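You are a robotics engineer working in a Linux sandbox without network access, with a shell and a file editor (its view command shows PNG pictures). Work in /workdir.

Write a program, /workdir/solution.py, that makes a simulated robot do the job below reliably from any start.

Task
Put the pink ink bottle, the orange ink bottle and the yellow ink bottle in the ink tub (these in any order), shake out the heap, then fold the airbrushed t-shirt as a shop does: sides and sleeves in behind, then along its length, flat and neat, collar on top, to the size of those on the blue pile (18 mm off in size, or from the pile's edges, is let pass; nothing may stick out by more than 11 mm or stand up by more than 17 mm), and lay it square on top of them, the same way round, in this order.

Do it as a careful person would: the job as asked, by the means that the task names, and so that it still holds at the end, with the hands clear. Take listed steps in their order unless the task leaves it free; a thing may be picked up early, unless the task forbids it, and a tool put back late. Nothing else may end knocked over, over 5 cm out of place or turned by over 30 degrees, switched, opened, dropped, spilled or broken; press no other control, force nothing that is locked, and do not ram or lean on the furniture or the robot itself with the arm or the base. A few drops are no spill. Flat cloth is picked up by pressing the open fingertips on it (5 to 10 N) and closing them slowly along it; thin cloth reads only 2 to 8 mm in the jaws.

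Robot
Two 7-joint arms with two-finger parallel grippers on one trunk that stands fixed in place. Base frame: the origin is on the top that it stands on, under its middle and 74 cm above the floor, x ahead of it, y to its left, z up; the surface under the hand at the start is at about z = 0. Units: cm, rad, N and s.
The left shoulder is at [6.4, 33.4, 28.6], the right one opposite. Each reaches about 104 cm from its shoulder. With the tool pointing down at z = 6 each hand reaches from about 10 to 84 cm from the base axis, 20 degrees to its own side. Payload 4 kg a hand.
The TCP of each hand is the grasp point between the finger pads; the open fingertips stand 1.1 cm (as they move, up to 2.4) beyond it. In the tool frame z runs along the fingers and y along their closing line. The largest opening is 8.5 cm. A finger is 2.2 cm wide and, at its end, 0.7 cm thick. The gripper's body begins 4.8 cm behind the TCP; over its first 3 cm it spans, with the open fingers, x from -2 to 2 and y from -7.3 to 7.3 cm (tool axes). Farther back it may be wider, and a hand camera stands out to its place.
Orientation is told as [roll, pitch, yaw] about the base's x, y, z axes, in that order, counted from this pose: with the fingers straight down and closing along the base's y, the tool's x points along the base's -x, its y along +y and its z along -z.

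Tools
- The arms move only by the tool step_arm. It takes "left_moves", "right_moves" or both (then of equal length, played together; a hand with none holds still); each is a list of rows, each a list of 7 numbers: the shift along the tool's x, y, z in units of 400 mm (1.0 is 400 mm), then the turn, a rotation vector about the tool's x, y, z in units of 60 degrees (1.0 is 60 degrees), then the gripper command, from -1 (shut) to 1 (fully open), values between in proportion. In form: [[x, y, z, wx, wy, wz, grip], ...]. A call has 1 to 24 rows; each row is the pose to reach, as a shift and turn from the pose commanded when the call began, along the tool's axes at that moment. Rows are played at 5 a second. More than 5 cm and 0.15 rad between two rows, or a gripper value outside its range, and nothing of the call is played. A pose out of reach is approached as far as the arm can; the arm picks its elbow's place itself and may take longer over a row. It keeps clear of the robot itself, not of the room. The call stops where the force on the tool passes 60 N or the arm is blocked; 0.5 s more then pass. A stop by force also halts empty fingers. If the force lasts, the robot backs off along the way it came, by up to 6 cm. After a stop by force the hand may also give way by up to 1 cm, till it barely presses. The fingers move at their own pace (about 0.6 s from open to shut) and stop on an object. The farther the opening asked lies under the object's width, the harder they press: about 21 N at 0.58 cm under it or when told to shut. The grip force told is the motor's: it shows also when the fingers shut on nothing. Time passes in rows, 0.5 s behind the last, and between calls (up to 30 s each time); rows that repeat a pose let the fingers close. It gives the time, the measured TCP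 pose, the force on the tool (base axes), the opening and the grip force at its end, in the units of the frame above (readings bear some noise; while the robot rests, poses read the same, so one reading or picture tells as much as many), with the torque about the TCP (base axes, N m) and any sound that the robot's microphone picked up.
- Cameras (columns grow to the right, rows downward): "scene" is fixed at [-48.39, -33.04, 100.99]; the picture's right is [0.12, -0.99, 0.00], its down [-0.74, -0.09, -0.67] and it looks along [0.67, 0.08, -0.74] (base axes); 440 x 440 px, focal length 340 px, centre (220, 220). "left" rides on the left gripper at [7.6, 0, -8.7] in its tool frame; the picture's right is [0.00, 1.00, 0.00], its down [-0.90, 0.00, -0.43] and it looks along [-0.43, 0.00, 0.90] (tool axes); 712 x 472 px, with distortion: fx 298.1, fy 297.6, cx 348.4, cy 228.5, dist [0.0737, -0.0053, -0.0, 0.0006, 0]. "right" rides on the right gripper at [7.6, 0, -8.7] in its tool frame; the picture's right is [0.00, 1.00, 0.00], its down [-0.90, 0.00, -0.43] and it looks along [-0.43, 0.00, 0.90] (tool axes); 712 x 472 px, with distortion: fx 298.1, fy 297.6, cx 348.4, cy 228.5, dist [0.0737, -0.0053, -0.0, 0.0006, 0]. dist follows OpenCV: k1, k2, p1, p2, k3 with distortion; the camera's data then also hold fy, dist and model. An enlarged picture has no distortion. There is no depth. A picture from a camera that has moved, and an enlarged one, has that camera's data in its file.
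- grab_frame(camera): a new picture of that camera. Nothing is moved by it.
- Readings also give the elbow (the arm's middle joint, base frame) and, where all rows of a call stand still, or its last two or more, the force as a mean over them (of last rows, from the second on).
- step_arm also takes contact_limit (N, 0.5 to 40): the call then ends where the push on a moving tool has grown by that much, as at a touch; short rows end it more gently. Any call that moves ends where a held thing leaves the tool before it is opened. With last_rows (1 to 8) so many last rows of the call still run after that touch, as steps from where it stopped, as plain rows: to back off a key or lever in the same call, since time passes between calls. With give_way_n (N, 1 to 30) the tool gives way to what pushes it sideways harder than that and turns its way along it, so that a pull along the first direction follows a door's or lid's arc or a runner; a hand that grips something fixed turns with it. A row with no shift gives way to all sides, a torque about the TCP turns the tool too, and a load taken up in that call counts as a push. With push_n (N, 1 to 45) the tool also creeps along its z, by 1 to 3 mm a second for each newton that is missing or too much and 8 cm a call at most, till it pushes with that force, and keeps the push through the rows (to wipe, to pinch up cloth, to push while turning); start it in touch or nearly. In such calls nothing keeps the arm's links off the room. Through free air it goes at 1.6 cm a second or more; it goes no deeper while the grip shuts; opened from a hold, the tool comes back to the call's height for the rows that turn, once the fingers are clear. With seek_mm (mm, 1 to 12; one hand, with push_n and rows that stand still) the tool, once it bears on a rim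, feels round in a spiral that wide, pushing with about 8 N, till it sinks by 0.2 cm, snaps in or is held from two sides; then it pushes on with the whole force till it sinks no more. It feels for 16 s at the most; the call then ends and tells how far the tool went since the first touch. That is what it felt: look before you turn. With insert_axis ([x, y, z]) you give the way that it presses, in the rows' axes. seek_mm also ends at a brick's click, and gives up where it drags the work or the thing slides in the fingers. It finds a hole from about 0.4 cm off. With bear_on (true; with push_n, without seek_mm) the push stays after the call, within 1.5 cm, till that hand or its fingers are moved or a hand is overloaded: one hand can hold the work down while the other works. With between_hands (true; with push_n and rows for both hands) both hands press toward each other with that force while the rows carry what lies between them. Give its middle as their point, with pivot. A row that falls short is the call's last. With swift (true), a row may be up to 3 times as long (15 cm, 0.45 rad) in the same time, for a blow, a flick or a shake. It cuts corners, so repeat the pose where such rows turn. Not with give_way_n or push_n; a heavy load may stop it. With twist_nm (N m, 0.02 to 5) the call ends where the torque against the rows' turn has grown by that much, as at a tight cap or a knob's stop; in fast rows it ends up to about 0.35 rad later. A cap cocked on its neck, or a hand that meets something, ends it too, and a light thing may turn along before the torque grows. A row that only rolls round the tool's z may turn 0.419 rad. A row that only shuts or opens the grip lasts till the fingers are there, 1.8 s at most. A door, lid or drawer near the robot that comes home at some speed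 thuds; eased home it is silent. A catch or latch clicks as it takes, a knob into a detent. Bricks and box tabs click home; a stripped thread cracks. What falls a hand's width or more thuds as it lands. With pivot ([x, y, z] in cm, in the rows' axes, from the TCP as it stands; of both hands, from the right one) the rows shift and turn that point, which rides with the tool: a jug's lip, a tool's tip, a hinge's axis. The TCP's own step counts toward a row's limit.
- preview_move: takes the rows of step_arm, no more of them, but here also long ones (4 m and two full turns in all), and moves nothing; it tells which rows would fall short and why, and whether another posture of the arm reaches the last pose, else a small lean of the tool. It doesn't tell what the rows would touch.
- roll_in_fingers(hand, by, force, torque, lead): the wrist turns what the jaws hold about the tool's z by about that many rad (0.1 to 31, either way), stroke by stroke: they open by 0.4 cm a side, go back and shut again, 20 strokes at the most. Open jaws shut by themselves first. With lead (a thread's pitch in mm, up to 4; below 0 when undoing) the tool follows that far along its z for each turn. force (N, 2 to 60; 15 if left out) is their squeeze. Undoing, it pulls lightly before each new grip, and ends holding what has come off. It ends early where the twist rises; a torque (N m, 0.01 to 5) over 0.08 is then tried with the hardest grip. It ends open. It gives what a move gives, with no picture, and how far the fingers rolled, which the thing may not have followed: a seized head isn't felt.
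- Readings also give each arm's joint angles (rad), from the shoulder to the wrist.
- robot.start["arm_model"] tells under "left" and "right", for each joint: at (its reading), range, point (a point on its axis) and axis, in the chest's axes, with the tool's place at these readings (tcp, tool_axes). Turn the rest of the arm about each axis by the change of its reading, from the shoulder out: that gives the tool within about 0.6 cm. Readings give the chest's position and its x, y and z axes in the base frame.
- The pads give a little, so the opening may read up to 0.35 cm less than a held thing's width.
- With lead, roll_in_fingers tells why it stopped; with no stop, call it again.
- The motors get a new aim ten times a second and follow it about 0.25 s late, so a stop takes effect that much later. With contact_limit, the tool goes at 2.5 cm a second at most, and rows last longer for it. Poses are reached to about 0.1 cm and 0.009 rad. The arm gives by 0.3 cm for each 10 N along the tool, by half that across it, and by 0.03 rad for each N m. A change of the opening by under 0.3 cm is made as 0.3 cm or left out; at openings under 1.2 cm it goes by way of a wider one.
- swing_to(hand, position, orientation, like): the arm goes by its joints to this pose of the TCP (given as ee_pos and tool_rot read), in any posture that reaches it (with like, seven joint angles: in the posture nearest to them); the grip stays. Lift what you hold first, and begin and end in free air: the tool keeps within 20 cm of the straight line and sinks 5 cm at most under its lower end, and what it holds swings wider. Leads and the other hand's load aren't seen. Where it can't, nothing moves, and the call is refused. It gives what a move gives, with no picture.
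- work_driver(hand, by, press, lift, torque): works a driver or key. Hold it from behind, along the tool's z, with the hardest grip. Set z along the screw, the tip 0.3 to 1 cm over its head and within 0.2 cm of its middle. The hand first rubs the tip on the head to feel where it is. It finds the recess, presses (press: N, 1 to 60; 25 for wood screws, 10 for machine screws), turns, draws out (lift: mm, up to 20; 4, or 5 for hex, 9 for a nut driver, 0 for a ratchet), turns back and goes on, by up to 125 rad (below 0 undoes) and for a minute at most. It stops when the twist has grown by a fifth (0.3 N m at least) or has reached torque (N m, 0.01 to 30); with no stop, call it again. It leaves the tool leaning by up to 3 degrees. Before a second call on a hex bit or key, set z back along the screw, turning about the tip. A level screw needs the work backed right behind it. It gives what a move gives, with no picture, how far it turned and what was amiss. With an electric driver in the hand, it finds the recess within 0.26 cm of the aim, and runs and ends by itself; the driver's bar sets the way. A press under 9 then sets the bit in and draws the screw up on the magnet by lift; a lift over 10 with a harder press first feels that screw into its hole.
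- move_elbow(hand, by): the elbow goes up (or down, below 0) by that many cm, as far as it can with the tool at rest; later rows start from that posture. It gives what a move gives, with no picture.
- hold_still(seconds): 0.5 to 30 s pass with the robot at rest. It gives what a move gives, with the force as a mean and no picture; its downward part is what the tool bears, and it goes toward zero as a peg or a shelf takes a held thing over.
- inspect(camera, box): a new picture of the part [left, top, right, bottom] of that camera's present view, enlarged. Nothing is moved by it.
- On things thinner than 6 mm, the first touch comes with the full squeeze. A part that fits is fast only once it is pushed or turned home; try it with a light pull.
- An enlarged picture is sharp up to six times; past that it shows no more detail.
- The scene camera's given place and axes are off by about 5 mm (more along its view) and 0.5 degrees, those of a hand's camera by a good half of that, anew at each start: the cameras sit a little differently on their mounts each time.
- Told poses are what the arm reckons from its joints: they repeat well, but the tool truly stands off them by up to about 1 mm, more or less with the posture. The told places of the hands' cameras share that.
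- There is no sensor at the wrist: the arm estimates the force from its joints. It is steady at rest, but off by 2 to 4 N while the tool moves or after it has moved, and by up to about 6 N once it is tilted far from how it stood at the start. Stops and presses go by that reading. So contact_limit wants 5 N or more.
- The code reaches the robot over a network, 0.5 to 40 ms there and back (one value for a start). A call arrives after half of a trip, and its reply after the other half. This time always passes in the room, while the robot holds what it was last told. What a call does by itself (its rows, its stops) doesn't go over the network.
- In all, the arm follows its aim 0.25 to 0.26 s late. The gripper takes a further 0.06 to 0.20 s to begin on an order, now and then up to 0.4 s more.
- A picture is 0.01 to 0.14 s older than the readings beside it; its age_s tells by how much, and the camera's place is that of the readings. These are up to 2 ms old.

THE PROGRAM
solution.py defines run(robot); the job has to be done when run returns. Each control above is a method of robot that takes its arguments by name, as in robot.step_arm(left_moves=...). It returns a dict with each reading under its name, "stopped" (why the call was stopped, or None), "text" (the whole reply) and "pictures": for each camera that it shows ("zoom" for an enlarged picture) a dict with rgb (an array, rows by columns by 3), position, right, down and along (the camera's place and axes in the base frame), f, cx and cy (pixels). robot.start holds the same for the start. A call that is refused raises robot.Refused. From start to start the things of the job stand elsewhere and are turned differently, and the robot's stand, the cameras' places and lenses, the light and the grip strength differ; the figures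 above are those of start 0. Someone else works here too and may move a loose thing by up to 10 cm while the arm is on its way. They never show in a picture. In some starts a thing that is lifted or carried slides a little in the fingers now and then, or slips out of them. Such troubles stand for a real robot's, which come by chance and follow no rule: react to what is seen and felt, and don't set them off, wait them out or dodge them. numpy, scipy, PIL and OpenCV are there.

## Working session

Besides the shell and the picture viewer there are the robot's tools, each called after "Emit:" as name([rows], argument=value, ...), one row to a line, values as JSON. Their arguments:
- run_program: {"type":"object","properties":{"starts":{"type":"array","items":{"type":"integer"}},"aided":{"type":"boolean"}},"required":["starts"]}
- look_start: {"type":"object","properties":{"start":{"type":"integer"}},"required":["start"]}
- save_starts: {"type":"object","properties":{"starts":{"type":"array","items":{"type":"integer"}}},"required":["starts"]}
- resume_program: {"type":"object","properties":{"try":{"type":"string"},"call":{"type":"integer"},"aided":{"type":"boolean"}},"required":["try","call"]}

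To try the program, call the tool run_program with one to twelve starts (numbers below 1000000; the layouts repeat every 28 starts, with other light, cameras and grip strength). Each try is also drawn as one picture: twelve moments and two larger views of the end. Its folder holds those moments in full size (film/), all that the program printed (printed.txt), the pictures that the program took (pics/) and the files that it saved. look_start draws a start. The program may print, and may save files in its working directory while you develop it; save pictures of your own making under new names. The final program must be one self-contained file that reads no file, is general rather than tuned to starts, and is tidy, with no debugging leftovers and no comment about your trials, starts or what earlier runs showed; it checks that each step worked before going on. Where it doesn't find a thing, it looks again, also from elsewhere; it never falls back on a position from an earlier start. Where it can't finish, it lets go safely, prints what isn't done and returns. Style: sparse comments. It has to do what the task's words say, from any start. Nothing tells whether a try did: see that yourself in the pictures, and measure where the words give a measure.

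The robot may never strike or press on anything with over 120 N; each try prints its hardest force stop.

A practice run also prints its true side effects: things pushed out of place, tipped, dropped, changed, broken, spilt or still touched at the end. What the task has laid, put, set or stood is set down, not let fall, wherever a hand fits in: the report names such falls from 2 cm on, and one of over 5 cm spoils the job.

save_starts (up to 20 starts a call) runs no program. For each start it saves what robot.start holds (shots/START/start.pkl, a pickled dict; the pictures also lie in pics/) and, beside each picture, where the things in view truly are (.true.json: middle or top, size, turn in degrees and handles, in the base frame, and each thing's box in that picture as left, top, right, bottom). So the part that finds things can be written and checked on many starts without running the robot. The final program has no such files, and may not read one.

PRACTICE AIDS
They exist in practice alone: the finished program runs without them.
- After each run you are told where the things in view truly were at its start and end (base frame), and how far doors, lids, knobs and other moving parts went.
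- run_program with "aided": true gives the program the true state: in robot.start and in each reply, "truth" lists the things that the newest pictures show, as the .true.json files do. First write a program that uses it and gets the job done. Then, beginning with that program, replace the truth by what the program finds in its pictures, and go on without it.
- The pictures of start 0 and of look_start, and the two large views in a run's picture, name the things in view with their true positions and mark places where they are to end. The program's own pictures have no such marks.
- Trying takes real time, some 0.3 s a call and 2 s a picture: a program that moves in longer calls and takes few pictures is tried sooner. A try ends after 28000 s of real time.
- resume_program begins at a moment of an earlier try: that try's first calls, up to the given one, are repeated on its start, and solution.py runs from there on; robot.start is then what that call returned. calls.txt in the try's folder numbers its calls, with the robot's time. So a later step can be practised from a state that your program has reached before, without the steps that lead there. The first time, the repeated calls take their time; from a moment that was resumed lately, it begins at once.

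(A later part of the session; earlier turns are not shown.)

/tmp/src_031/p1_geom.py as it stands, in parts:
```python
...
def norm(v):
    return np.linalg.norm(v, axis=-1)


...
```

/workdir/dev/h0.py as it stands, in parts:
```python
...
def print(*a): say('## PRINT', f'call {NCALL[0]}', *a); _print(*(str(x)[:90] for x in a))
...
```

```bash
cd /workdir; for s in 41 43 46 51; do echo == $s; grep -E "^## " runs/031_start$s/log.txt | grep -vE "unplanned|bottle|tub|goals|tick|trace|BOTTLE|ROOM" | cut -c1-170 | grep -E "PRINT|MEASURED|crease [-1]|did|checkpoint" ; done
```

```text
== 41
## R=1314 call 89 did line
## R=1670 call 110 did chord
## R=1932 call 129 did chord
## R=2313 call 145 did sleeve
## R=2723 call 164 did chord
## R=3111 call 190 did hem
## R=3531 call 209 did side
## R=3832 call 224 did line
## R=4168 call 239 did chord
## R=4480 call 257 did side
## R=4818 call 276 did side
## R=5216 call 299 did collar
## R=5476 call 316 did sleeve
## R=6086 call 338 did hem
## R=6575 call 354 did side
## R=6735 call 368 crease -1 [1.13 1.17] True 0.9120839 0.93374085 0.0
== 43
## R=1268 call 86 did line
## R=1539 call 102 did line
## R=1848 call 118 did chord
## R=2155 call 135 did side
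## R=2391 call 149 crease -1 [-0.57  0.06] True 0.6368627 0.7423965 0.0
## MEASURED 161 [ 25.07 -40.53  -1.61] [47.52 21.15] taper -2.4655574912891978 out 1.369655122042854 true None 3.0
## MEASURED 176 [ 24.55 -53.48  -1.6 ] [23.57 22.32] taper 1.0639093137254996 out 2.058453854545645 true None 4.5
## PRINT call 176 Starting the fold again: the fold is not neat
## R=3132 call 193 did line
## R=3580 call 208 did line
## R=3973 call 223 did chord
## R=4226 call 240 did chord
## R=4809 call 261 did hem
## R=5360 call 278 did side
## R=5846 call 295 did side
## R=6292 call 313 did side
## R=6444 call 328 crease -1 [ 0.34 -0.48] False 0.71655446 0.9481806 0.0
## R=6602 call 343 crease -1 [ 0.68 -0.16] False 0.725791 0.9522299 0.0
== 46
## R=993 call 73 did line
## R=1297 call 88 did line
## R=1651 call 104 did chord
## R=1881 call 121 did line
## R=2209 call 136 did chord
## R=2712 call 156 did side
## R=2991 call 177 did sleeve
## R=3462 call 193 crease -1 [-0.31 -0.49] True 0.6243854 0.9225799 0.0
## MEASURED 207 [ 29.53 -30.76  -1.27] [47.77 21.87] taper -1.5352700348431987 out 1.43352457714583 true None 2.9
## MEASURED 218 [ 31.88 -24.62  -1.74] [48.24 21.85] taper -2.5348432055749064 out 1.3078203183927393 true None 2.7
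## MEASURED 232 [ 29.9  -36.55  -1.77] [23.02 22.62] taper 0.8380514705882471 out 1.6474649074959569 true None 3.9
## PRINT call 232 Starting the fold again: the fold is not neat
## R=4279 call 253 did line
## R=4684 call 269 did line
## R=5150 call 286 did chord
## R=5348 call 303 did chord
## R=5717 call 322 did sleeve
## R=6137 call 339 did sleeve
## R=6407 call 355 did side
## R=6622 call 374 did side
## R=6770 call 389 crease 1 [1.42 0.66] True 0.93838215 0.99039596 0.0
== 51
## R=1398 call 88 did line
## R=1836 call 106 did chord
## R=2111 call 125 did chord
## R=2408 call 142 did chord
## R=2627 call 156 did line
## R=2921 call 170 did chord
## R=3406 call 187 did side
## R=3819 call 202 did side
## R=4143 call 217 crease -1 [ 1.23 -0.4 ] True 0.725605 0.9932429 0.0
## MEASURED 231 [ 25.55 -35.5    4.5 ] [47.47 21.33] taper -1.4710540069686409 out 0.7848160160781514 true None 3.3
## MEASURED 249 [ 21.63 -49.14   4.47] [22.99 22.86] taper 5.545404411764705 out 2.3178375658230888 true None 6.4
## PRINT call 249 Starting the fold again: the fold is not neat
## R=4886 call 270 did line
## R=5352 call 287 did chord
## R=5829 call 304 did chord
## R=6204 call 321 did chord
## R=6461 call 339 did sleeve
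## R=6667 call 356 did side
```

```bash
cd /workdir; sed -n 265,335p src/p8_fold.py; cat dev/show.py; for s in 43 46 51; do ls runs/031_start$s | grep -E "^x.*png" | tr '\n' ' '; echo; done
```

```text
    def end_edges(self, block, end, y, seen):
        """The two points of the block's hem (-1) or collar (1) end at that distance from its middle line, +y first."""
        if not seen:
            return to_world(block.frame, product([end * block.size[0] / 2], [y, -y]))
        return [self.edge(to_world(block.frame, [end * (block.size[0] / 2 - 8), side * y]), end * heading(block.frame[2]))
                for side in (1, -1)]

    def rate_strip_places(self, frames):
        ease = self.reach.of_pair(frames, [[-23, 8.5], [-23, -8.5]], 0., [[26, 8.5], [26, -8.5]])
        return np.minimum(ease, self.packet_routes.entry(shifted(frames, [LENGTH / 4, 0]))[0] + 6)

    def plan_length_fold(self, strip, seen=True):
        along, edges = heading(strip.frame[2]), self.end_edges(strip, -1, strip.size[1] / 2 - 2.3, seen)
        crease = to_world(strip.frame, [.1, 0])
        return self.plan_turn_over(self.edge_holds(edges, along, 4., thick=.3), crease, along, .6, (1.6, 1.6))

    def fold_length(self, strip):
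        """Turns the hem over onto the shoulders; returns the packet."""
        for _ in range(4):
            strip, plan = self.bring(strip, self.strip_routes, self.plan_length_fold)
            try:
                self.turn_over(*plan)
                return self.see_folded(shifted(strip.frame, [LENGTH / 4, 0]), LENGTH / 2)
            except Missed as trouble:
                print('Looking at the shirt again:', trouble)
                self.free_hands()
                strip = self.see_folded(strip.frame, LENGTH)
        raise Failed('the shirt could not be folded along its length')

    # ---- onto the pile

    def view_pile(self):
        pile = self.room.things['pile']
        hands = [self.pile_hand] if self.reach.of(OTHER[self.pile_hand], pile.xy) < 3 else HANDS
        points = at_height(to_world(pile.frame, 15 * product([-1, 0, 1], [-1, 0, 1])), pile.height)
        views = [self.rig.look(points, hands)]
        if views[0].dazzled and not views[0].shows(np.delete(points, 4, 0)).all():
            views.append(self.rig.look(points, self.rig.undazzled(), views))
        return views

    def see_pile(self, height=PILE_HEIGHT):
        for _ in range(4):
            old, views = self.room.things['pile'], self.view_pile()
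            pile, match = find_pile(views, old.xy, height)
            note('pile', self, pile, match, views)
            if match > .4:
                self.room.things['pile'] = pile
                if norm(pile.xy - old.xy) < 4:
                    return pile
            else:
                self.rig.survey(views, .55)
                found = Room(self.room.bench, self.room.walls)
                find_things(found, views)
                self.room.things['pile'] = found.things.get('pile', old)
        raise GiveUp('the pile is not in sight')

    def stacking_lay(self, starts, pile, turn):
        """The lay that draws a packet, hanging from its fold, over the pile from the collar's end."""
        drop = LENGTH / 2 - 2.5
        way = np.array([[-drop - 4, drop + 3], [-drop - 4, drop + .5], [-.85 * drop - 3, .85 * drop], [-.6 * drop - 2, .6 * drop],
                        [-.3 * drop - 1, .3 * drop + 2], [-2, 4.4], [0, 3.8]]) + [0, pile.height - .2]
        frame = shifted(pile.frame, [3.9 - pile.size[0] / 2, 0], np.pi)
        return Lay(starts, frame, turn, drop + 1, way, .3, STROKE)

    def rate_work_place(self, goal, score):
        pile, options = self.room.things['pile'], []
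        if norm(goal.xy - pile.xy) > 0:
            score += .5 * min(self.plan_pile_slide(pile, goal.frame)[0] - 3, 0) + .5 * self.plan_pushes(goal, pile.frame, [1.5])[0]
        lay = self.stacking_lay({}, goal, 0.)
        self.room.things['pile'] = goal
        for hands in (HANDS, HANDS[::-1]):
import sys,glob,cv2,numpy as np
d=sys.argv[1]; H=int(sys.argv[2]) if len(sys.argv)>2 else 400; skip=sys.argv[3].split(',') if len(sys.argv)>3 else ['look']
fs=[f for f in sorted(glob.glob(f'/workdir/runs/{d}/x*.png')) if not any(k in f for k in skip)]
rows=[[]]; W=1700
for f in fs:
    i=cv2.imread(f); i=cv2.resize(i,(int(i.shape[1]*H/i.shape[0]),H),interpolation=cv2.INTER_AREA); cv2.putText(i,f.split('/')[-1][1:-4],(2,H-6),0,.5,(0,255,255),1)
    if sum(x.shape[1] for x in rows[-1])+i.shape[1]>W: rows.append([])
    rows[-1].append(i)
rows=[np.hstack(r) for r in rows]; w=max(r.shape[1] for r in rows)
cv2.imwrite('/tmp/a.png',np.vstack([np.pad(r,((0,0),(0,w-r.shape[1]),(0,0))) for r in rows]))
x01_pile.png x02_look.png x03_look.png x04_look.png x05_look.png x06_look.png x07_look.png x08_look.png x09_folded.png x10_look.png x11_folded.png x12_look.png x13_look.png x14_look.png x15_look.png x16_look.png x17_look.png x18_look.png x19_look.png x20_look.png x21_look.png x22_look.png 
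x01_pile.png x02_look.png x03_look.png x04_look.png x05_look.png x06_look.png x07_look.png x08_look.png x09_look.png x10_look.png x11_look.png x12_folded.png x13_look.png x14_folded.png x15_look.png x16_folded.png x17_look.png x18_look.png x19_look.png x20_look.png x21_look.png x22_look.png x23_look.png x24_look.png x25_look.png x26_look.png 
x01_pile.png x02_look.png x03_look.png x04_look.png x05_look.png x06_look.png x07_look.png x08_look.png x09_look.png x10_look.png x11_look.png x12_look.png x13_folded.png x14_look.png x15_folded.png x16_look.png x17_look.png x18_look.png x19_look.png x20_look.png x21_look.png x22_look.png 
```

```bash
cd /workdir; cat > dev/mont.py <<'E'
import sys,cv2,numpy as np
H=int(sys.argv[1]); rows=[[]]; W=1700
for a in sys.argv[2:]:
    if a=='/': rows.append([]); continue
    import glob
    d,n=a.split(':'); f=sorted(glob.glob(f'/workdir/runs/{d[:3]}_start{d[4:]}/x{int(n):02d}_*.png'))[0]
    i=cv2.imread(f); i=cv2.resize(i,(int(i.shape[1]*H/i.shape[0]),H),interpolation=cv2.INTER_CUBIC); cv2.putText(i,a,(2,H-6),0,.5,(0,255,255),1)
    if sum(x.shape[1] for x in rows[-1])+i.shape[1]>W: rows.append([])
    rows[-1].append(i)
rows=[np.hstack(r) for r in rows if r]; w=max(r.shape[1] for r in rows)
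cv2.imwrite('/tmp/a.png',np.vstack([np.pad(r,((0,0),(0,w-r.shape[1]),(0,0))) for r in rows]))
E
python3 dev/mont.py 380 031.43:7 031.43:9 031.43:11 / 031.46:10 031.46:12 031.46:14 031.46:16 / 031.51:11 031.51:13 031.51:15
```

```text
(no output)
```

View /tmp/a.png

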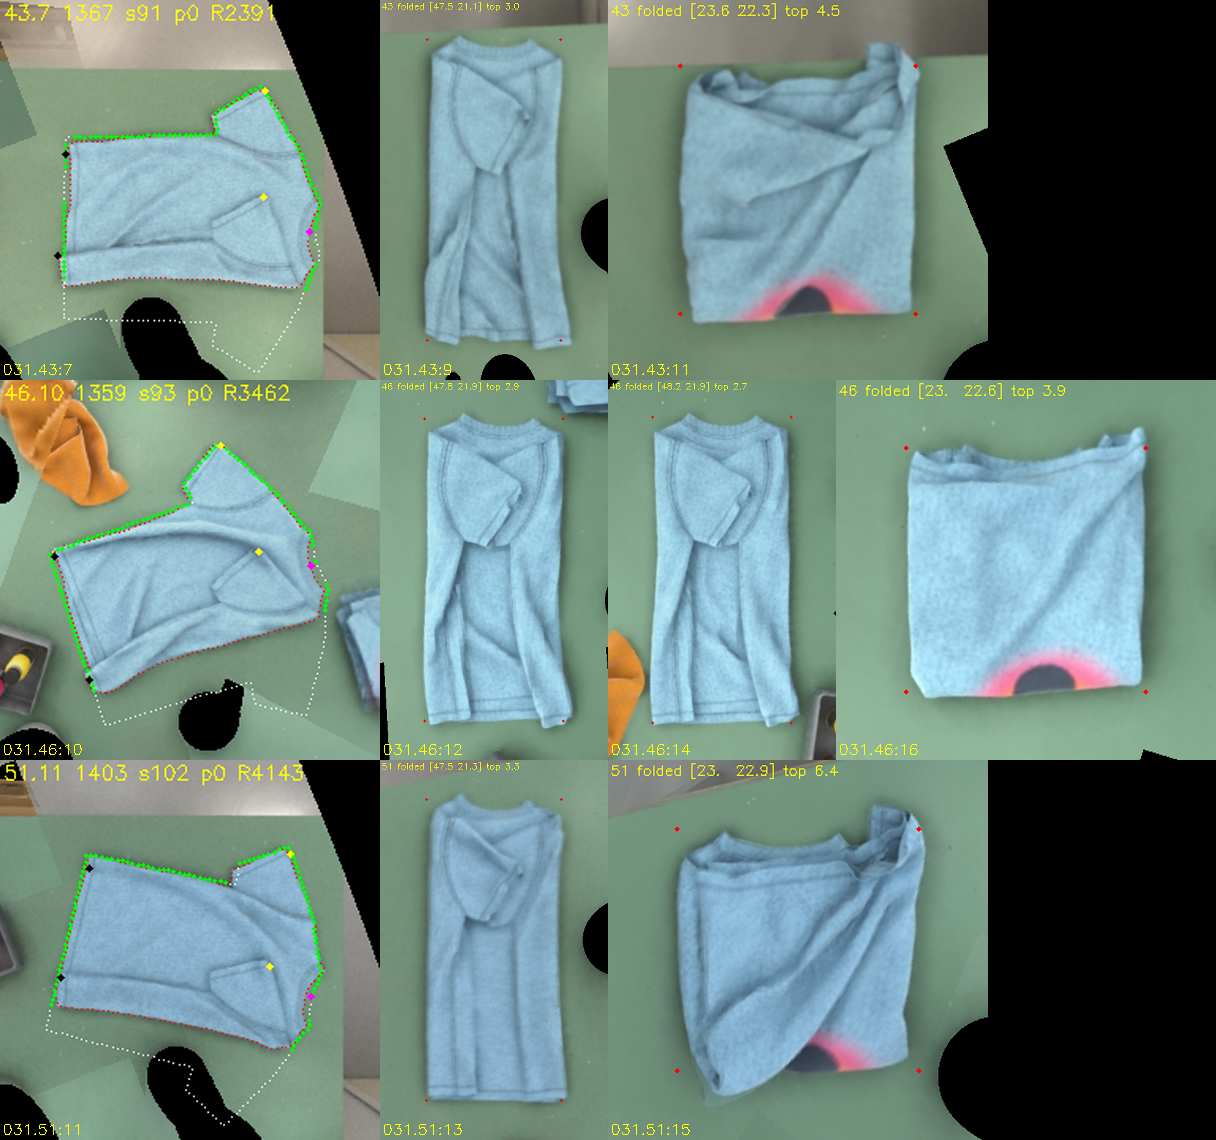

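```bash
cd /workdir; p(){ awk -v a=$2 -v b=$3 '/^\[/{n=substr($1,2)+0} n>=a&&n<=b' runs/031_start$1/log.txt | grep -v -E "trace|unplanned" | cut -c1-330; }; p 43 161 174; echo; p 51 231 246; echo; p 46 218 230; echo; p 39 167 182
```

```text
[161 t=449.4 R=2519] grab  {'camera': 'scene'} 
## LOOK 8 call 161 R=2519 area 997 score 56 print 0 frame [ 17.   -63.31   1.53] {'own_corners': [[19.7, -15.5, 0.4], [35.1, -17.1, 0.7], [20.0, -52.9, 2.5], [30.6, -54.6, 0.9]], 'neck': [23.9, -63.0, 0.2], 'lies_open': 0.53, 'top_z': 3.0, 'size': None}
## MEASURED 161 [ 25.07 -40.53  -1.61] [47.52 21.15] taper -2.4655574912891978 out 1.369655122042854 true None 3.0
## R=2521 call 161 bring plan_length_fold [ 25.07 -40.53  -1.61] 1.2610045658259619 -3.3414755444774666
## R=2521 call 161 turn over {'right': array([ 34.59, -17.97,   2.52,  -0.04,  -0.15,  -0.07,   4.  ]), 'left': array([ 17.75, -16.19,   2.41,   0.08,   0.01,  -0.07,   4.  ])} {'right': array([ 32.55, -62.72,   4.  ,  -0.04,  -0.02,   0.39,   0.  ]), 'left': array([ 16.38, -60.03,   4.  ,   0.08,  -0.12,  -1.22,   0.  ])}
[162 t=454.7 R=2527] step 6  |l [18.34, 1.23, 26.06] F[1.3, -0.8, 1.1] w8.51 e[4, 38, 70] 
[163 t=457.9 R=2531] step 13  |r [34.56, -17.83, 11.55] F[1.0, 0.3, 1.2] w4.05 e[27, -34, 65] 
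[164 t=460.4 R=2534] swin  {'hand': 'right'} |r [34.58, -17.88, 11.56] F[2.2, -0.1, 0.3] w4.05 e[22, -25, 67] 
[165 t=462.9 R=2538] step 10  |l [17.7, -16.3, 11.36] F[0.3, -0.4, 0.8] w4.01 e[10, 9, 63] 
[166 t=462.9 R=2539] grab  {'camera': 'right'} 
[167 t=464.3 R=2545] step 3  |l [17.79, -16.15, 3.56] F[0.6, -1.5, 1.0] w4.01 e[11, 4, 59] |r [34.55, -18.05, 3.68] F[0.9, -0.6, -0.2] w4.05 e[28, -22, 63] 
[168 t=466.6 R=2570] step 9  |l [17.96, -18.16, 2.72] F[0.7, 3.7, 9.1] w0.32 e[11, 3, 58] |r [34.58, -19.75, 2.74] F[1.5, 3.3, 10.5] w0.51 e[29, -23, 62] 
[169 t=467.3 R=2578] step 1  |l [17.94, -18.11, 3.7] F[0.4, -0.8, -1.1] w0.32 e[11, 4, 58] |r [34.48, -20.03, 3.85] F[1.7, -0.4, -0.3] w0.51 e[28, -24, 63] 
[170 t=472.9 R=2652] step 24  |l [16.54, -60.06, 4.35] F[2.5, 0.6, 5.9] w0.29 e[28, -3, 25] |r [32.46, -62.77, 4.08] F[2.8, 1.0, 2.1] w0.47 e[22, -59, 58] 
[171 t=476.1 R=2688] step 11  |l [16.78, -65.28, 14.61] F[1.2, -0.4, 0.1] w8.51 e[23, -4, 16] |r [32.3, -67.88, 13.42] F[0.5, 0.6, 0.8] w8.51 e[20, -58, 60] 
[172 t=479.6 R=2692] step 11  |l [48.79, -33.48, 26.0] F[1.5, -0.3, 1.4] w8.51 e[37, 18, 53] 
[173 t=484.0 R=2697] swin  {'hand': 'left'} |l [48.67, -33.48, 25.96] F[0.8, -0.6, 1.4] w8.51 e[28, 11, 57] 
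[174 t=486.8 R=2700] step 7  |r [18.31, -64.78, 37.98] F[-0.2, 0.6, 0.7] w8.51 e[5, -35, 71] 

[231 t=653.7 R=4251] grab  {'camera': 'left'} 
## LOOK 12 call 231 R=4252 area 995 score 56 print 0 frame [ 36.27 -12.9   -1.72] {'own_corners': [[24.8, -11.3, 0.4], [36.1, -15.1, 1.0], [19.1, -48.0, 2.3], [27.1, -51.1, 1.2]], 'neck': [21.0, -58.6, 0.2], 'lies_open': 0.54, 'top_z': 3.3, 'size': None}
## MEASURED 231 [ 25.55 -35.5    4.5 ] [47.47 21.33] taper -1.4710540069686409 out 0.7848160160781514 true None 3.3
## R=4254 call 231 bring plan_length_fold [ 25.55 -35.5    4.5 ] 4.563057725490304 -4.835940904988271
## R=4254 call 231 turn over {'right': array([ 38.79, -15.12,   2.52,  -0.21,  -0.16,  -0.04,   4.  ]), 'left': array([ 22.02, -11.13,   2.48,  -0.21,   0.06,  -0.09,   4.  ])} {'right': array([ 29.48, -58.44,   4.  ,  -0.21,  -0.03,   0.39,   0.  ]), 'left': array([ 13.86, -52.77,   4.  ,  -0.21,  -0.43,  -0.79,   0.  ])}
[232 t=658.8 R=4258] step 5  |l [24.45, 4.38, 50.02] F[-0.9, -1.5, -1.3] w8.51 e[5, 42, 70] 
[233 t=663.0 R=4262] step 14  |r [38.79, -15.23, 11.48] F[1.2, -1.4, -0.7] w3.96 e[30, -33, 63] 
[234 t=666.1 R=4265] swin  {'hand': 'right'} |r [38.8, -15.18, 11.55] F[0.9, -1.7, -1.2] w3.96 e[25, -24, 65] 
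[235 t=668.9 R=4267] step 10  |l [21.94, -11.08, 11.46] F[-0.7, -0.9, 1.1] w4.05 e[11, 12, 65] 
[236 t=668.9 R=4269] grab  {'camera': 'right'} 
[237 t=670.3 R=4273] step 3  |l [21.98, -11.13, 3.67] F[-0.1, -1.0, -0.2] w4.05 e[12, 7, 61] |r [38.76, -15.08, 3.69] F[1.5, -0.1, -1.1] w3.96 e[30, -22, 61] 
[238 t=672.6 R=4294] step 9  |l [21.68, -13.04, 2.76] F[-0.6, 3.7, 10.0] w0.32 e[12, 5, 60] |r [38.57, -16.81, 2.79] F[0.9, 3.1, 10.7] w0.64 e[30, -22, 61] 
[239 t=673.8 R=4314] step 1  |l [21.57, -13.07, 3.79] F[-1.1, -0.9, -1.1] w0.32 e[12, 6, 60] |r [38.37, -17.05, 3.72] F[1.1, -0.2, -1.3] w0.32 e[30, -23, 62] 
[240 t=679.6 R=4417] step 22  |l [13.8, -52.83, 3.99] F[-0.7, 1.6, 0.5] w0.32 e[23, -4, 39] |r [29.42, -58.38, 3.88] F[1.9, -0.4, 2.5] w0.32 e[21, -57, 60] 
[241 t=682.9 R=4475] step 11  |l [12.85, -57.66, 14.23] F[-1.1, 1.2, -0.5] w8.49 e[31, -1, 29] |r [28.27, -63.4, 13.16] F[3.3, 1.7, 0.5] w8.51 e[18, -55, 63] 
[242 t=686.8 R=4524] step 10  |r [13.32, -75.35, 25.89] F[1.2, -1.2, -1.2] w8.51 e[7, -47, 68] 
[243 t=689.9 R=4559] step 14  |l [17.56, -38.44, 35.67] F[-0.8, -0.2, -1.5] w8.49 e[1, 6, 60] 
   TEXT left hand out of reach, approached as far as the arm can: row 12 (row 12: the arm would meet the other arm; short by 0.9 cm and 0.052 rad)
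[244 t=692.3 R=4562] step 7  |l [43.81, -25.97, 38.04] F[-1.0, -0.1, -1.5] w8.49 e[26, 12, 59] 
[245 t=694.8 R=4566] step 6  |r [29.56, -57.48, 38.0] F[1.4, -1.4, -1.6] w8.51 e[5, -33, 71] 
[246 t=694.8 R=4567] grab  {'camera': 'right'} 

[218 t=586.1 R=3744] grab  {'camera': 'scene'} 
## LOOK 13 call 218 R=3745 area 1040 score 58 print 0 frame [41.61 -1.45  4.59] {'own_corners': [[27.9, 0.4, 0.5], [42.2, -2.2, 1.2], [25.5, -36.7, 1.7], [34.5, -39.7, 0.7]], 'neck': [28.1, -47.2, 0.2], 'lies_open': 0.55, 'top_z': 2.7, 'size': None}
## MEASURED 218 [ 31.88 -24.62  -1.74] [48.24 21.85] taper -2.5348432055749064 out 1.3078203183927393 true None 2.7
## R=3746 call 218 bring plan_length_fold [ 31.88 -24.62  -1.74] 4.016356910965406 1.4907819111368759
## R=3746 call 218 turn over {'right': array([44.46, -3.28,  2.48, -0.42, -0.1 , -0.04,  4.  ]), 'left': array([27.17,  0.02,  2.48, -0.29,  0.05, -0.09,  4.  ])} {'right': array([ 35.87, -48.07,   4.  ,  -0.42,   0.21,   0.46,   0.  ]), 'left': array([ 19.77, -42.69,   4.  ,  -0.29,  -0.11,  -0.78,   0.  ])}
[219 t=591.8 R=3752] step 6  |l [33.98, 13.71, 61.96] F[0.2, -2.4, 2.1] w8.53 e[1, 42, 70] 
[220 t=595.8 R=3756] step 13  |r [44.38, -3.34, 11.39] F[0.3, -0.4, -2.1] w4.0 e[33, -24, 60] 
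[221 t=598.5 R=3759] swin  {'hand': 'right'} |r [44.41, -3.31, 11.34] F[-0.6, -1.3, -0.8] w4.0 e[28, -17, 61] 
[222 t=601.4 R=3762] step 12  |l [27.18, 0.02, 11.37] F[0.0, -1.4, -0.3] w4.04 e[17, 20, 67] 
[223 t=601.4 R=3764] grab  {'camera': 'right'} 
[224 t=602.7 R=3770] step 3  |l [27.2, -0.04, 3.67] F[-0.3, -1.2, 1.2] w4.04 e[20, 14, 63] |r [44.51, -3.23, 3.75] F[-0.7, -1.8, -0.8] w4.0 e[31, -15, 58] 
[225 t=605.0 R=3806] step 9  |l [26.7, -1.85, 2.75] F[2.7, 3.5, 12.6] w0.6 e[20, 12, 62] |r [43.87, -4.75, 2.74] F[-0.1, 2.6, 4.7] w0.28 e[31, -16, 58] 
[226 t=606.3 R=3828] step 1  |l [26.58, -1.95, 3.73] F[0.7, 0.2, 0.2] w0.28 e[20, 13, 63] |r [43.7, -5.02, 3.78] F[0.0, -1.2, -3.2] w0.28 e[30, -16, 58] 
[227 t=611.6 R=3922] step 23  |l [19.81, -42.7, 4.11] F[1.3, 0.0, -0.2] w0.28 e[26, 2, 48] |r [35.9, -48.02, 3.78] F[0.9, 0.4, 0.5] w0.28 e[19, -57, 60] 
[228 t=614.4 R=3957] step 9  |l [19.09, -47.91, 14.15] F[1.6, -0.4, -1.1] w8.53 e[30, 3, 46] |r [34.83, -53.05, 13.31] F[0.8, -0.9, -2.4] w8.53 e[18, -54, 63] 
[229 t=616.8 R=3960] step 5  |r [45.59, -49.79, 25.94] F[-0.9, -0.3, -1.2] w8.53 e[10, -40, 70] 
[230 t=618.9 R=3962] step 8  |l [28.12, -23.79, 37.91] F[0.7, 0.4, 1.6] w8.53 e[16, 18, 67] 

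[167 t=480.0 R=2632] grab  {'camera': 'left'} 
## LOOK 8 call 167 R=2633 area 1002 score 59 print 0 frame [ 36.49 -14.82  -1.74] {'own_corners': [[23.1, -12.4, 0.7], [33.5, -15.3, 1.3], [19.4, -48.3, 2.4], [27.6, -52.2, 1.1]], 'neck': [20.3, -59.7, 0.2], 'lies_open': 0.54, 'top_z': 3.0, 'size': None}
## MEASURED 167 [ 25.54 -37.3   -1.78] [47.47 21.4 ] taper -0.8432578397212532 out 0.6667720768426406 true None 3.0
## R=2635 call 167 bring plan_length_fold [ 25.54 -37.3   -1.78] 4.699495863791167 -5.616433264070605
## R=2635 call 167 turn over {'right': array([ 38.79, -16.46,   2.52,  -0.21,  -0.16,  -0.04,   4.  ]), 'left': array([ 21.88, -12.84,   2.48,  -0.21,   0.06,  -0.09,   4.  ])} {'right': array([ 29.49, -60.61,   4.  ,  -0.21,  -0.01,   0.39,   0.  ]), 'left': array([ 13.89, -54.72,   4.  ,  -0.21,  -0.43,  -0.79,   0.  ])}
[168 t=486.5 R=2642] step 7  |l [18.29, 1.25, 49.94] F[2.7, -1.6, -2.0] w8.5 e[10, 45, 69] 
[169 t=490.6 R=2648] step 14  |r [38.8, -16.4, 11.53] F[-0.9, -1.4, -0.5] w4.02 e[28, -30, 64] 
[170 t=493.2 R=2650] swin  {'hand': 'right'} |r [38.76, -16.38, 11.57] F[-1.8, -1.9, -0.4] w4.02 e[25, -25, 65] 
[171 t=495.8 R=2654] step 10  |l [21.84, -12.81, 11.42] F[0.5, -0.6, -1.2] w4.06 e[10, 10, 64] 
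[172 t=497.2 R=2656] swin  {'hand': 'left'} |l [21.82, -12.84, 11.45] F[-0.6, -2.0, -1.9] w4.06 e[13, 12, 64] 
[173 t=497.2 R=2657] grab  {'camera': 'right'} 
[174 t=498.6 R=2663] step 3  |l [21.88, -12.82, 3.61] F[0.7, -0.8, -0.6] w4.06 e[15, 7, 60] |r [38.83, -16.54, 3.71] F[-0.2, -2.6, -1.7] w4.02 e[30, -22, 62] 
[175 t=500.9 R=2691] step 9  |l [21.54, -14.78, 2.72] F[-0.7, 2.7, 6.6] w0.35 e[15, 6, 59] |r [38.59, -18.23, 2.79] F[-1.8, 2.4, 11.0] w0.27 e[30, -23, 61] 
[176 t=501.6 R=2697] step 1  |l [21.45, -14.76, 3.75] F[0.6, -1.2, -1.9] w0.35 e[14, 6, 60] |r [38.44, -18.52, 3.73] F[-1.6, -0.7, -1.3] w0.27 e[30, -23, 62] 
[177 t=507.1 R=2754] step 24  |l [14.07, -54.73, 4.08] F[0.7, -2.1, -2.1] w0.35 e[24, -5, 36] |r [29.52, -60.71, 4.04] F[0.1, -1.1, 1.3] w0.27 e[20, -58, 59] 
[178 t=511.1 R=2780] step 12  |l [12.95, -59.47, 14.25] F[1.6, 1.1, -0.4] w8.5 e[30, 0, 19] |r [28.32, -65.35, 13.41] F[0.2, -3.6, 0.8] w8.5 e[15, -53, 65] 
[179 t=514.3 R=2783] step 10  |l [48.8, -33.46, 25.98] F[1.0, -1.5, -1.6] w8.5 e[35, 17, 54] 
[180 t=517.4 R=2785] swin  {'hand': 'left'} |l [48.72, -33.51, 26.02] F[1.7, 1.7, -1.5] w8.5 e[28, 11, 57] 
[181 t=519.3 R=2787] step 6  |r [18.29, -64.7, 38.02] F[1.5, -2.0, -0.2] w8.5 e[6, -35, 71] 
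[182 t=519.3 R=2789] grab  {'camera': 'right'} 
```

```bash
cd /workdir; sed -n 1,200p src/p7_cloth.py
```

```text
# ---------------------------------------------------------------- handling cloth

def along_jaws(s, vector):
    """The part of a level vector that lies along the closing line of the fingers."""
    closing = perp(heading(s[3]))
    return closing * (closing @ vector)


def closed_to(s, gap, toward):
    """The state at another opening, with the lower fingertip at its old height and the one on the side 'toward' in place."""
    axes = tool_axes(s)
    shift = (tip_length(s[6]) - tip_length(gap)) * axes[:, 2]
    shift += np.r_[along_jaws(s, toward), -abs(axes[2, 1])] * (s[6] - gap) / 2
    return changed(s, shift, opening=gap)


def best_of(plan, choices):
    """The best of the plans (score first) that can be made, or None."""
    options = []
    for choice in choices:
        try:
            options.append(plan(*choice))
        except Failed as trouble:
            note('unplanned', plan.__name__, choice if len(str(choice)) < 60 else '', trouble)
    return max(options, key=lambda option: option[0], default=None)


class Handler:
    """Looks at the shirt, pinches it, lays it and slides it."""

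    def __init__(self, rig):
        self.rig, self.room = rig, rig.room
        self.heap = self.room.things.pop('heap')
        self.reach = Reach(self.room)
        self.shirt, self.match, self.extra_press = None, None, 0.
        self.prospects, self.good_places = {}, []

    def look(self, near, z=.5):
        self.shirt = see_shirt(self.rig, np.asarray(near), z)
        self.match = self.shirt.match()

    def approach(self, starts):
        """Brings the hands over these states."""
        rig = self.rig
        hovers = {hand: changed(s, (0, 0, 9)) for hand, s in starts.items()}
        for i, hand in enumerate([*starts, *starts]):
            if np.abs(rig.aim[hand] - hovers[hand]).max() > .6:
                rig.travel(hand, hovers[hand], gap=-.4 if i else 1.)
                rig.settle(hand, 3.5)
        if max(np.abs(rig.aim[hand] - hovers[hand]).max() for hand in starts) > 1:
            raise Failed('the arms are in each other\'s way')

    def check_unmoved(self, hand):
        """Makes sure that the hand's camera shows the shirt as it was last seen."""
        grid = Grid([self.rig.aim[hand][:2]], 8, .4)
        view = self.rig.view(hand)
        view.hiders = np.vstack([view.hiders, [[*changed(self.rig.aim[hand], (0, 0, z))[:3], 3.5] for z in (0, 3)]])
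        mosaic = Mosaic(grid, [view], self.shirt.z + .3, [thing for thing in self.room.things.values() if thing.height < 12])
        depth = self.shirt.depth(grid.xy)
        clear = mosaic.seen & (np.abs(depth) > 1 + self.shirt.z) & (self.room.bench.distance(grid.xy) < -1)
        if grid.area(clear & np.where(depth > 0, mosaic(View.bench) > .5, mosaic(View.shirt_blue) > .7)) > 10:
            raise Missed('the shirt has been moved')

    def pinch(self, starts, toward=(0., 0.), feel=False, press=0., least=.12):
        """Presses the fingertips on the cloth and closes them along it; the finger on the side 'toward' stays put."""
        rig, press = self.rig, .25 + self.extra_press + press
        self.check_unmoved(next(iter(starts)))
        opening = next(iter(starts.values()))[6]
        if rig.play(rig.script(*starts).to({hand: changed(s, (0, 0, 1.2)) for hand, s in starts.items()}, 3.5)):
            raise Failed('something is in the way of the fingers')
        if feel:
            rig.play(rig.script(*starts).wait(4), push_n=7)
            starts = {hand: changed(s, z=max(s[2], rig.aim[hand][2] - .15)) for hand, s in starts.items()}
        script = rig.script(*starts).to({hand: changed(s, (0, 0, -press)) for hand, s in starts.items()}, .5).wait(1)
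        for gap in [*np.linspace(opening, 1.5, max(int(opening - .5), 2))[1:], 0.]:
            script.to({hand: changed(closed_to(s, gap, toward), (0, 0, -press)) for hand, s in starts.items()})
        rig.play(script.wait(2))
        rig.play(rig.script(*starts).by((0, 0, 1.25 + press)))
        if min(rig.width(hand) for hand in starts) < least:
            self.extra_press = min(self.extra_press + .15, .45)
            self.release(starts, -np.asarray(toward), 3.)
            raise Missed('the pinch missed')
        self.extra_press = 0.

    def release(self, hands, onward, stroke):
        """Opens the hands; with a direction, the rear finger stays put and then strokes the held edge over."""
        script, onward = self.rig.script(*hands), np.asarray(onward)
        for _ in range(2):
            script.to({hand: closed_to(s, s[6] + 2.2, -onward) for hand, s in script.last.items()})
        keys = {hand: [s, changed(s, (*stroke * onward, .2)), changed(s, (*stroke * onward, 4.2)),
                       changed(s, (*stroke * onward, 8.7), opening=OPEN)] for hand, s in script.last.items()}
        keys = with_leans(self.room, keys, (0,), {hand: s[4:6] for hand, s in script.last.items()})
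        script.wait(1).to({hand: k[1] for hand, k in keys.items()}, 1.)
        self.rig.play(script.to({hand: k[2:] for hand, k in keys.items()}))

    def stretch(self, lay, span):
        """Draws the hands apart till the cloth between them is taut, to that span at the most."""
        rig = self.rig
        now = {hand: rig.aim[hand] for hand in lay.starts}
        least = norm(np.subtract(*now.values())[:2])
        for width in np.arange(span, least + 1, -2.):
            wide = spread_to(now, width)
            if min(rig.margin(subdivide(keys)).min() for keys in
                   ({hand: [now[hand], wide[hand]] for hand in now}, lay.descent_keys(self.room, wide))) > -.3:
                if rig.play(rig.script(*now).to(wide, .35), contact_limit=4):
                    taut = {hand: rig.aim[hand] for hand in now}
                    rig.play(rig.script(*now).to(spread_to(taut, norm(np.subtract(*taut.values())[:2]) - 1.)))
                return

    def shake(self, hands):
        script = self.rig.script(*hands)
        for _ in range(2):
            script.by((0, 0, -9), step=14).wait(1).by((0, 0, 9), step=14).wait(1)
        if self.rig.margin(script, alone=len(hands) == 1).min() > -.3:
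            self.rig.play(script, swift=True)

    def clear_way(self, hand, rows, drop):
        """Takes the idle arm out of the way of a hand's rows and of the cloth that hangs from it."""
        cloth = np.concatenate([changed(rows[::3], (0, 0, -share * drop))[:, :3] for share in (.3, .6, .9)])
        self.rig.make_room(OTHER[hand], rows, cloth)
        if arm_gap(posture(hand, rows)[1], self.rig.balls(OTHER[hand])).min() < -.5:
            raise Failed('the arms are in each other\'s way')

    def take(self, lay, **how):
        self.approach(lay.starts)
        if len(lay.starts) == 1:
            self.clear_way(*next(iter(lay.rows.items())), lay.drop)
        self.pinch(lay.starts, **how)

    def lay_down(self, lay, shake=False, span=None):
        rig, hands = self.rig, list(lay.starts)
        rig.glide(rig.script(*hands).to({hand: keys[1:] for hand, keys in lay.carry.items()}))
        if span:
            self.stretch(lay, span)
        if shake:
            self.shake(hands)
        note('hang', self)
        keys = lay.descent_keys(self.room, {hand: rig.aim[hand] for hand in hands})
        rig.glide(rig.script(*hands).to({hand: k[1:-1] for hand, k in keys.items()}))
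        self.release(hands, heading(lay.frame[2]) * (lay.stroke > 0), lay.stroke)

    def slide(self, keys, push, check):
        """Presses the open fingertips on a thing and takes it along, as far as the arms can."""
        rig, starts = self.rig, {hand: k[0] for hand, k in keys.items()}
        self.approach(starts)
        if len(keys) == 1:
            self.clear_way(*next(iter(keys.items())), 0.)
        check(next(iter(keys)))
        rig.play(rig.script(*keys).to({hand: changed(s, (0, 0, 1.8)) for hand, s in starts.items()}).to(starts, .6))
        rig.play(rig.script(*keys).wait(8), push_n=push)
        keys = {hand: changed(k, z=rig.aim[hand][2] - .03 * push) for hand, k in keys.items()}
        rig.skim(rig.script(*keys).to(keys, 1.8, .11), ('pile',))
        rig.play(rig.script(*keys).by((0, 0, 9), opening=OPEN))

    def slid_to(self, frame, keys):
        """Where a slide has taken the thing that lay in this frame."""
        hand, k = next(iter(keys.items()))
        start, now = k[0, [0, 1, 3]], self.rig.aim[hand][[0, 1, 3]]
        return shifted(now, to_local(start, frame), frame[2] - start[2])


# ---------------------------------------------------------------- shaking the shirt out

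LONGEST_CHORD = 55.
LINE = np.array([[x, side * y, give] for x, y, give in ((2, 3, 0), (-12, 7, 0), (-25, 10, 1), (-38, 11, 1), (-50, 9, 1), (-56, 3, 2))
                 for side in (-1, 0, 1)], float)
EDGES = [('side', ('hem', 1), ('shoulder', 1)), ('side', ('shoulder', -1), ('hem', -1)),
         ('sleeve', ('hem', 1), ('sleeve', 1)), ('sleeve', ('sleeve', -1), ('hem', -1)),
         ('hem', ('hem', -1), ('hem', 1)), ('collar', ('shoulder', 1), ('shoulder', -1))]
EDGE_WORTH = {'side': 8., 'sleeve': 0., 'hem': -1., 'collar': 3.}


def lay_frame(a, b):
    """The frame, in the pattern's, of a lay that holds these two points of it."""
    return np.array([*(a + b) / 2, angle(a - b) - np.pi / 2])


def footprint_of(frame, give):
    """The part of the pattern that trails behind such a frame; the sleeves may lie less freely by the give."""
    points = np.vstack([PATTERN.outline[::6], HALF_SHIRT, HALF_SHIRT * [1, -1], product([10, 25, 40], [-8, 0, 8])])
    local = to_local(frame, points)
    return np.column_stack([np.minimum(local[:, 0], 1.), local[:, 1], np.where(np.abs(points[:, 1]) > 18, give, 0.)])


def fold_line(side):
    return np.array([[2., 10.8 * side], [43.6, 10.8 * side]])


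class Shaker(Handler):
    """Opens the heap: hangs it from a corner, then from two far corners, then by the ends of an edge."""

    def look_behind(self, lay, footprint):
        self.look(to_world(lay.frame, np.vstack([footprint[:, :2], footprint[:, :2] * [1, -1]]) * 1.05 + [2, 0]))

    def homeward(self, frames, ease):
        """The ease, less for frames far from where the shirt can be folded."""
        distance = norm(to_world(frames, [-15., 0.])[:, None] - self.good_places).min(1)
        return np.minimum(ease, 5) - .05 * np.maximum(distance - 35, 0)
```

```bash
cd /workdir; cat > /tmp/lf.py <<'E'
import glob,re,numpy as np
from numpy import array
for f in sorted(glob.glob('/workdir/runs/0[23][0-9]_start*/log.txt')):
    L=open(f).read().split('\n'); 
    for i,l in enumerate(L):
        if ' turn over {' in l:
            a,b=re.findall(r'\{.*?\}',l)[:2]; a=eval(a); b=eval(b)
            nxt=next((x for x in L[i+1:i+40] if x.startswith('## MEASURED') or 'PRINT' in x),'')
            out=[]
            for h in a:
                d=b[h][:2]-a[h][:2]; n=np.linalg.norm(d); d/=n
                out.append(f"{h[0]} {a[h][4:6]@d:5.2f}->{b[h][4:6]@d:5.2f} side {b[h][4:6]@[-d[1],d[0]]:5.2f} d{n:3.0f}")
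            m=re.search(r'\] \[(.*?)\] taper (\S+) out (\S+) .* (\S+)$',nxt)
            print(f.split('/')[-2][:3],f.split('/')[-2][9:].ljust(3),'LEN ' if n>38 and m and float(m[1].split()[0])<30 else 'side',' | '.join(out), m and f"[{m[1]}] t{float(m[2]):.1f} out{float(m[3]):.1f} z{m[4]}" or nxt[:60])
E
python3 /tmp/lf.py | sort -k3,3 -s; grep -n "def with_leans" -A32 src/*.py | cut -d- -f3-
```

```text
022 24  LEN  l  0.07->-0.02 side -0.39 d 44 | r  0.04-> 0.15 side -0.01 d 43 [23.67 22.75] t-0.7 out0.3 z3.3
023 24  LEN  l  0.07->-0.02 side -0.39 d 44 | r  0.04-> 0.15 side -0.01 d 43 [23.52 22.66] t-1.1 out0.5 z3.3
025 24  LEN  l  0.07-> 0.57 side -0.30 d 44 | r  0.04-> 0.17 side  0.24 d 45 [24.4  22.48] t-1.0 out0.6 z3.3
029 28  LEN  r  0.07-> 0.88 side  0.19 d 43 | l  0.07->-0.48 side -0.13 d 46 [23.29 21.88] t-0.2 out0.2 z3.7
029 29  LEN  r  0.08-> 0.38 side -0.07 d 43 | l  0.07->-0.45 side  0.27 d 46 [23.44 20.11] t-0.1 out0.1 z3.7
029 30  LEN  r  0.11-> 0.99 side  0.28 d 41 | l  0.08->-0.20 side  0.23 d 46 [24.58 20.89] t-0.2 out1.3 z4.1
029 31  LEN  r  0.07->-0.47 side -0.21 d 44 | l  0.06-> 0.86 side -0.29 d 41 [24.84 19.56] t0.2 out1.0 z3.8
029 32  LEN  l  0.02->-0.14 side -0.49 d 45 | r  0.07-> 0.37 side  0.13 d 44 [24.48 19.87] t0.2 out0.6 z3.8
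029 35  LEN  l  0.01-> 0.05 side -0.39 d 46 | r  0.07-> 0.30 side -0.02 d 45 [24.19 21.49] t0.8 out0.3 z4.8
029 38  LEN  r  0.08->-0.28 side -0.35 d 44 | l  0.08-> 1.00 side -0.24 d 42 [24.54 19.93] t1.7 out1.0 z6.1
029 45  LEN  r  0.08-> 0.83 side  0.37 d 42 | l  0.07->-0.58 side  0.01 d 44 [23.58 20.92] t-2.2 out0.5 z5.2
029 48  LEN  r  0.07->-0.47 side -0.22 d 45 | l  0.07-> 0.86 side -0.26 d 41 [23.66 21.  ] t1.1 out1.0 z4.1
031 33  LEN  l -0.06-> 0.19 side -0.22 d 44 | r  0.09-> 0.19 side  0.23 d 43 [23.07 21.86] t-1.3 out0.2 z3.8
031 37  LEN  r  0.07-> 0.78 side  0.16 d 42 | l  0.08->-0.57 side  0.11 d 46 [23.89 21.6 ] t0.7 out0.6 z3.4
031 39  LEN  r  0.07->-0.38 side -0.09 d 45 | l  0.08-> 0.86 side -0.27 d 43 [23.96 21.8 ] t-1.0 out0.9 z3.8
031 42  LEN  l  0.08-> 0.15 side  0.04 d 44 | r  0.07-> 0.02 side  0.51 d 45 [23.12 20.98] t1.1 out0.8 z4.1
031 43  LEN  r  0.08->-0.39 side -0.04 d 45 | l  0.07-> 1.22 side -0.08 d 44 [23.57 22.32] t1.1 out2.1 z4.5
031 46  LEN  r  0.06->-0.49 side  0.12 d 46 | l  0.08-> 0.79 side  0.02 d 43 [23.02 22.62] t0.8 out1.6 z3.9
031 47  LEN  l  0.08-> 0.14 side  0.04 d 45 | r  0.07->-0.09 side  0.38 d 46 [24.4  21.42] t-0.6 out0.4 z3.7
031 51  LEN  r  0.07->-0.37 side -0.11 d 44 | l  0.08-> 0.86 side -0.27 d 42 [22.99 22.86] t5.5 out2.3 z6.4
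031 52  LEN  r  0.07-> 0.75 side -0.05 d 42 | l  0.08->-0.48 side -0.15 d 44 [23.56 21.27] t0.3 out0.6 z3.5
031 55  LEN  l  0.07-> 0.21 side -0.20 d 45 | r  0.08->-0.10 side  0.38 d 45 [24.56 21.5 ] t0.3 out0.4 z4.0
029 28  side r  0.00-> 0.00 side  0.00 d  7 | l  0.00-> 0.00 side  0.00 d 29 [48.93 21.14] t-1.8 out1.6 z2.6
029 29  side l  0.00-> 0.00 side  0.00 d 15 | r  0.00-> 0.25 side -0.02 d 28 [47.7  19.69] t-0.7 out0.9 z2.9
029 30  side r  0.00-> 0.00 side  0.00 d 12 | l  0.00-> 0.11 side  0.10 d 29 [47.9  20.21] t-0.9 out1.1 z2.7
029 31  side l  0.00-> 0.00 side  0.00 d 11 | r  0.00-> 0.24 side -0.19 d 29 [46.88 19.22] t-0.8 out1.1 z2.6
029 32  side l  0.00-> 0.00 side  0.00 d 11 | r  0.00-> 0.25 side -0.03 d 30 [48.21 19.85] t-1.4 out0.5 z2.5
029 35  side r  0.00-> 0.00 side  0.00 d 14 | l  0.00-> 0.00 side  0.00 d 32 [48.54 21.22] t-1.5 out0.9 z3.4
029 38  side l  0.00-> 0.00 side  0.00 d 10 | r  0.00-> 0.25 side -0.16 d 24 [47.61 19.58] t-1.1 out0.8 z3.7
029 45  side r  0.00-> 0.00 side  0.00 d 14 | l  0.00-> 0.27 side  0.12 d 27 [47.06 20.45] t-1.1 out0.6 z2.8
029 48  side l  0.00-> 0.00 side  0.00 d 10 | r  0.00-> 0.25 side -0.16 d 27 [46.95 20.17] t-3.3 out1.5 z3.5
029 52  side r  0.00-> 0.00 side  0.00 d 13 | l  0.00-> 0.11 side  0.10 d 27 [42.32 15.52] t-4.3 out5.4 z2.5
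031 33  side l  0.00-> 0.00 side  0.00 d  9 | r -0.10->-0.10 side -0.28 d 28 [48.09 21.09] t-1.4 out0.8 z2.9
031 37  side r  0.00-> 0.00 side  0.00 d  9 | l  0.00-> 0.11 side  0.10 d 27 [48.09 20.92] t-0.4 out0.6 z2.8
031 39  side l  0.00-> 0.00 side  0.00 d 13 | r  0.00-> 0.25 side -0.16 d 25 [47.47 21.4 ] t-0.8 out0.7 z3.0
031 42  side l  0.00-> 0.00 side  0.00 d 14 | r  0.00-> 0.00 side  0.00 d 29 [47.79 20.5 ] t-0.2 out1.1 z3.2
031 43  side l  0.00-> 0.00 side  0.00 d  6 | r  0.00-> 0.10 side -0.11 d 26 [47.52 21.15] t-2.5 out1.4 z3.0
031 46  side l  0.00-> 0.00 side  0.00 d  9 | r  0.00-> 0.12 side -0.09 d 28 [47.77 21.87] t-1.5 out1.4 z2.9
031 47  side l  0.00-> 0.00 side  0.00 d 11 | r  0.00-> 0.00 side  0.00 d 30 [48.28 21.36] t-1.8 out1.0 z2.4
031 51  side l  0.00-> 0.00 side  0.00 d 11 | r  0.00-> 0.25 side -0.16 d 26 [47.47 21.33] t-1.5 out0.8 z3.3
031 52  side r  0.00-> 0.00 side  0.00 d 11 | l  0.00-> 0.00 side  0.00 d 28 [48.36 21.23] t-0.8 out0.5 z2.6
031 55  side l  0.00-> 0.00 side  0.00 d 10 | r  0.00-> 0.00 side  0.00 d 31 [48.32 21.61] t-0.9 out0.7 z2.3
src/p6_plan.py:125:def with_leans(room, keys, fixed, wishes=None):
    """The hands' keys with leans that keep them clear of the room and of each other."""
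    hands = sorted(keys, key=lambda hand: -norm(keys[hand][-1][:2] - SHOULDER[hand][:2]))
    other = None
    for hand in (hands + hands[:1])[:2 * len(hands) - 1]:
        keys[hand] = fit_leans(room, hand, keys[hand], fixed, other, wish=wishes[hand] if wishes else 0.)[0]
        other = posture(hand, keys[hand])[1]
    return keys


def middle(states):
    return np.mean([tips_of(s) for s in states.values()], 0)


def spread_to(states, span):
    """Two hands' states, moved along the line between them to that distance."""
    centre = middle(states)
    return {hand: changed(s, centre + span / 2 * unit(s[:2] - centre) - s[:2]) for hand, s in states.items()}


def drawing(drop, run):
    """The way (rows x, z) of a hold that draws its cloth down flat behind it, and ends at x = 0."""
    back = np.minimum(run, [run, .74 * drop + 2, .44 * drop + 2, .14 * drop + 2, 1.5, 0.])
    return np.column_stack([-back, [drop + 1.5, .8 * drop + 1, .5 * drop + 1, .15 * drop + 2, 3.4, 3.]])


def turn_between(starts, ends):
    """How far two hands turn about each other from their starts to their ends, without crossing."""
    return (wrap(angle(ends['left'] - ends['right']) - np.pi / 2)
            - wrap(angle(starts['left'][:2] - starts['right'][:2]) - np.pi / 2))


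class Lay:
```

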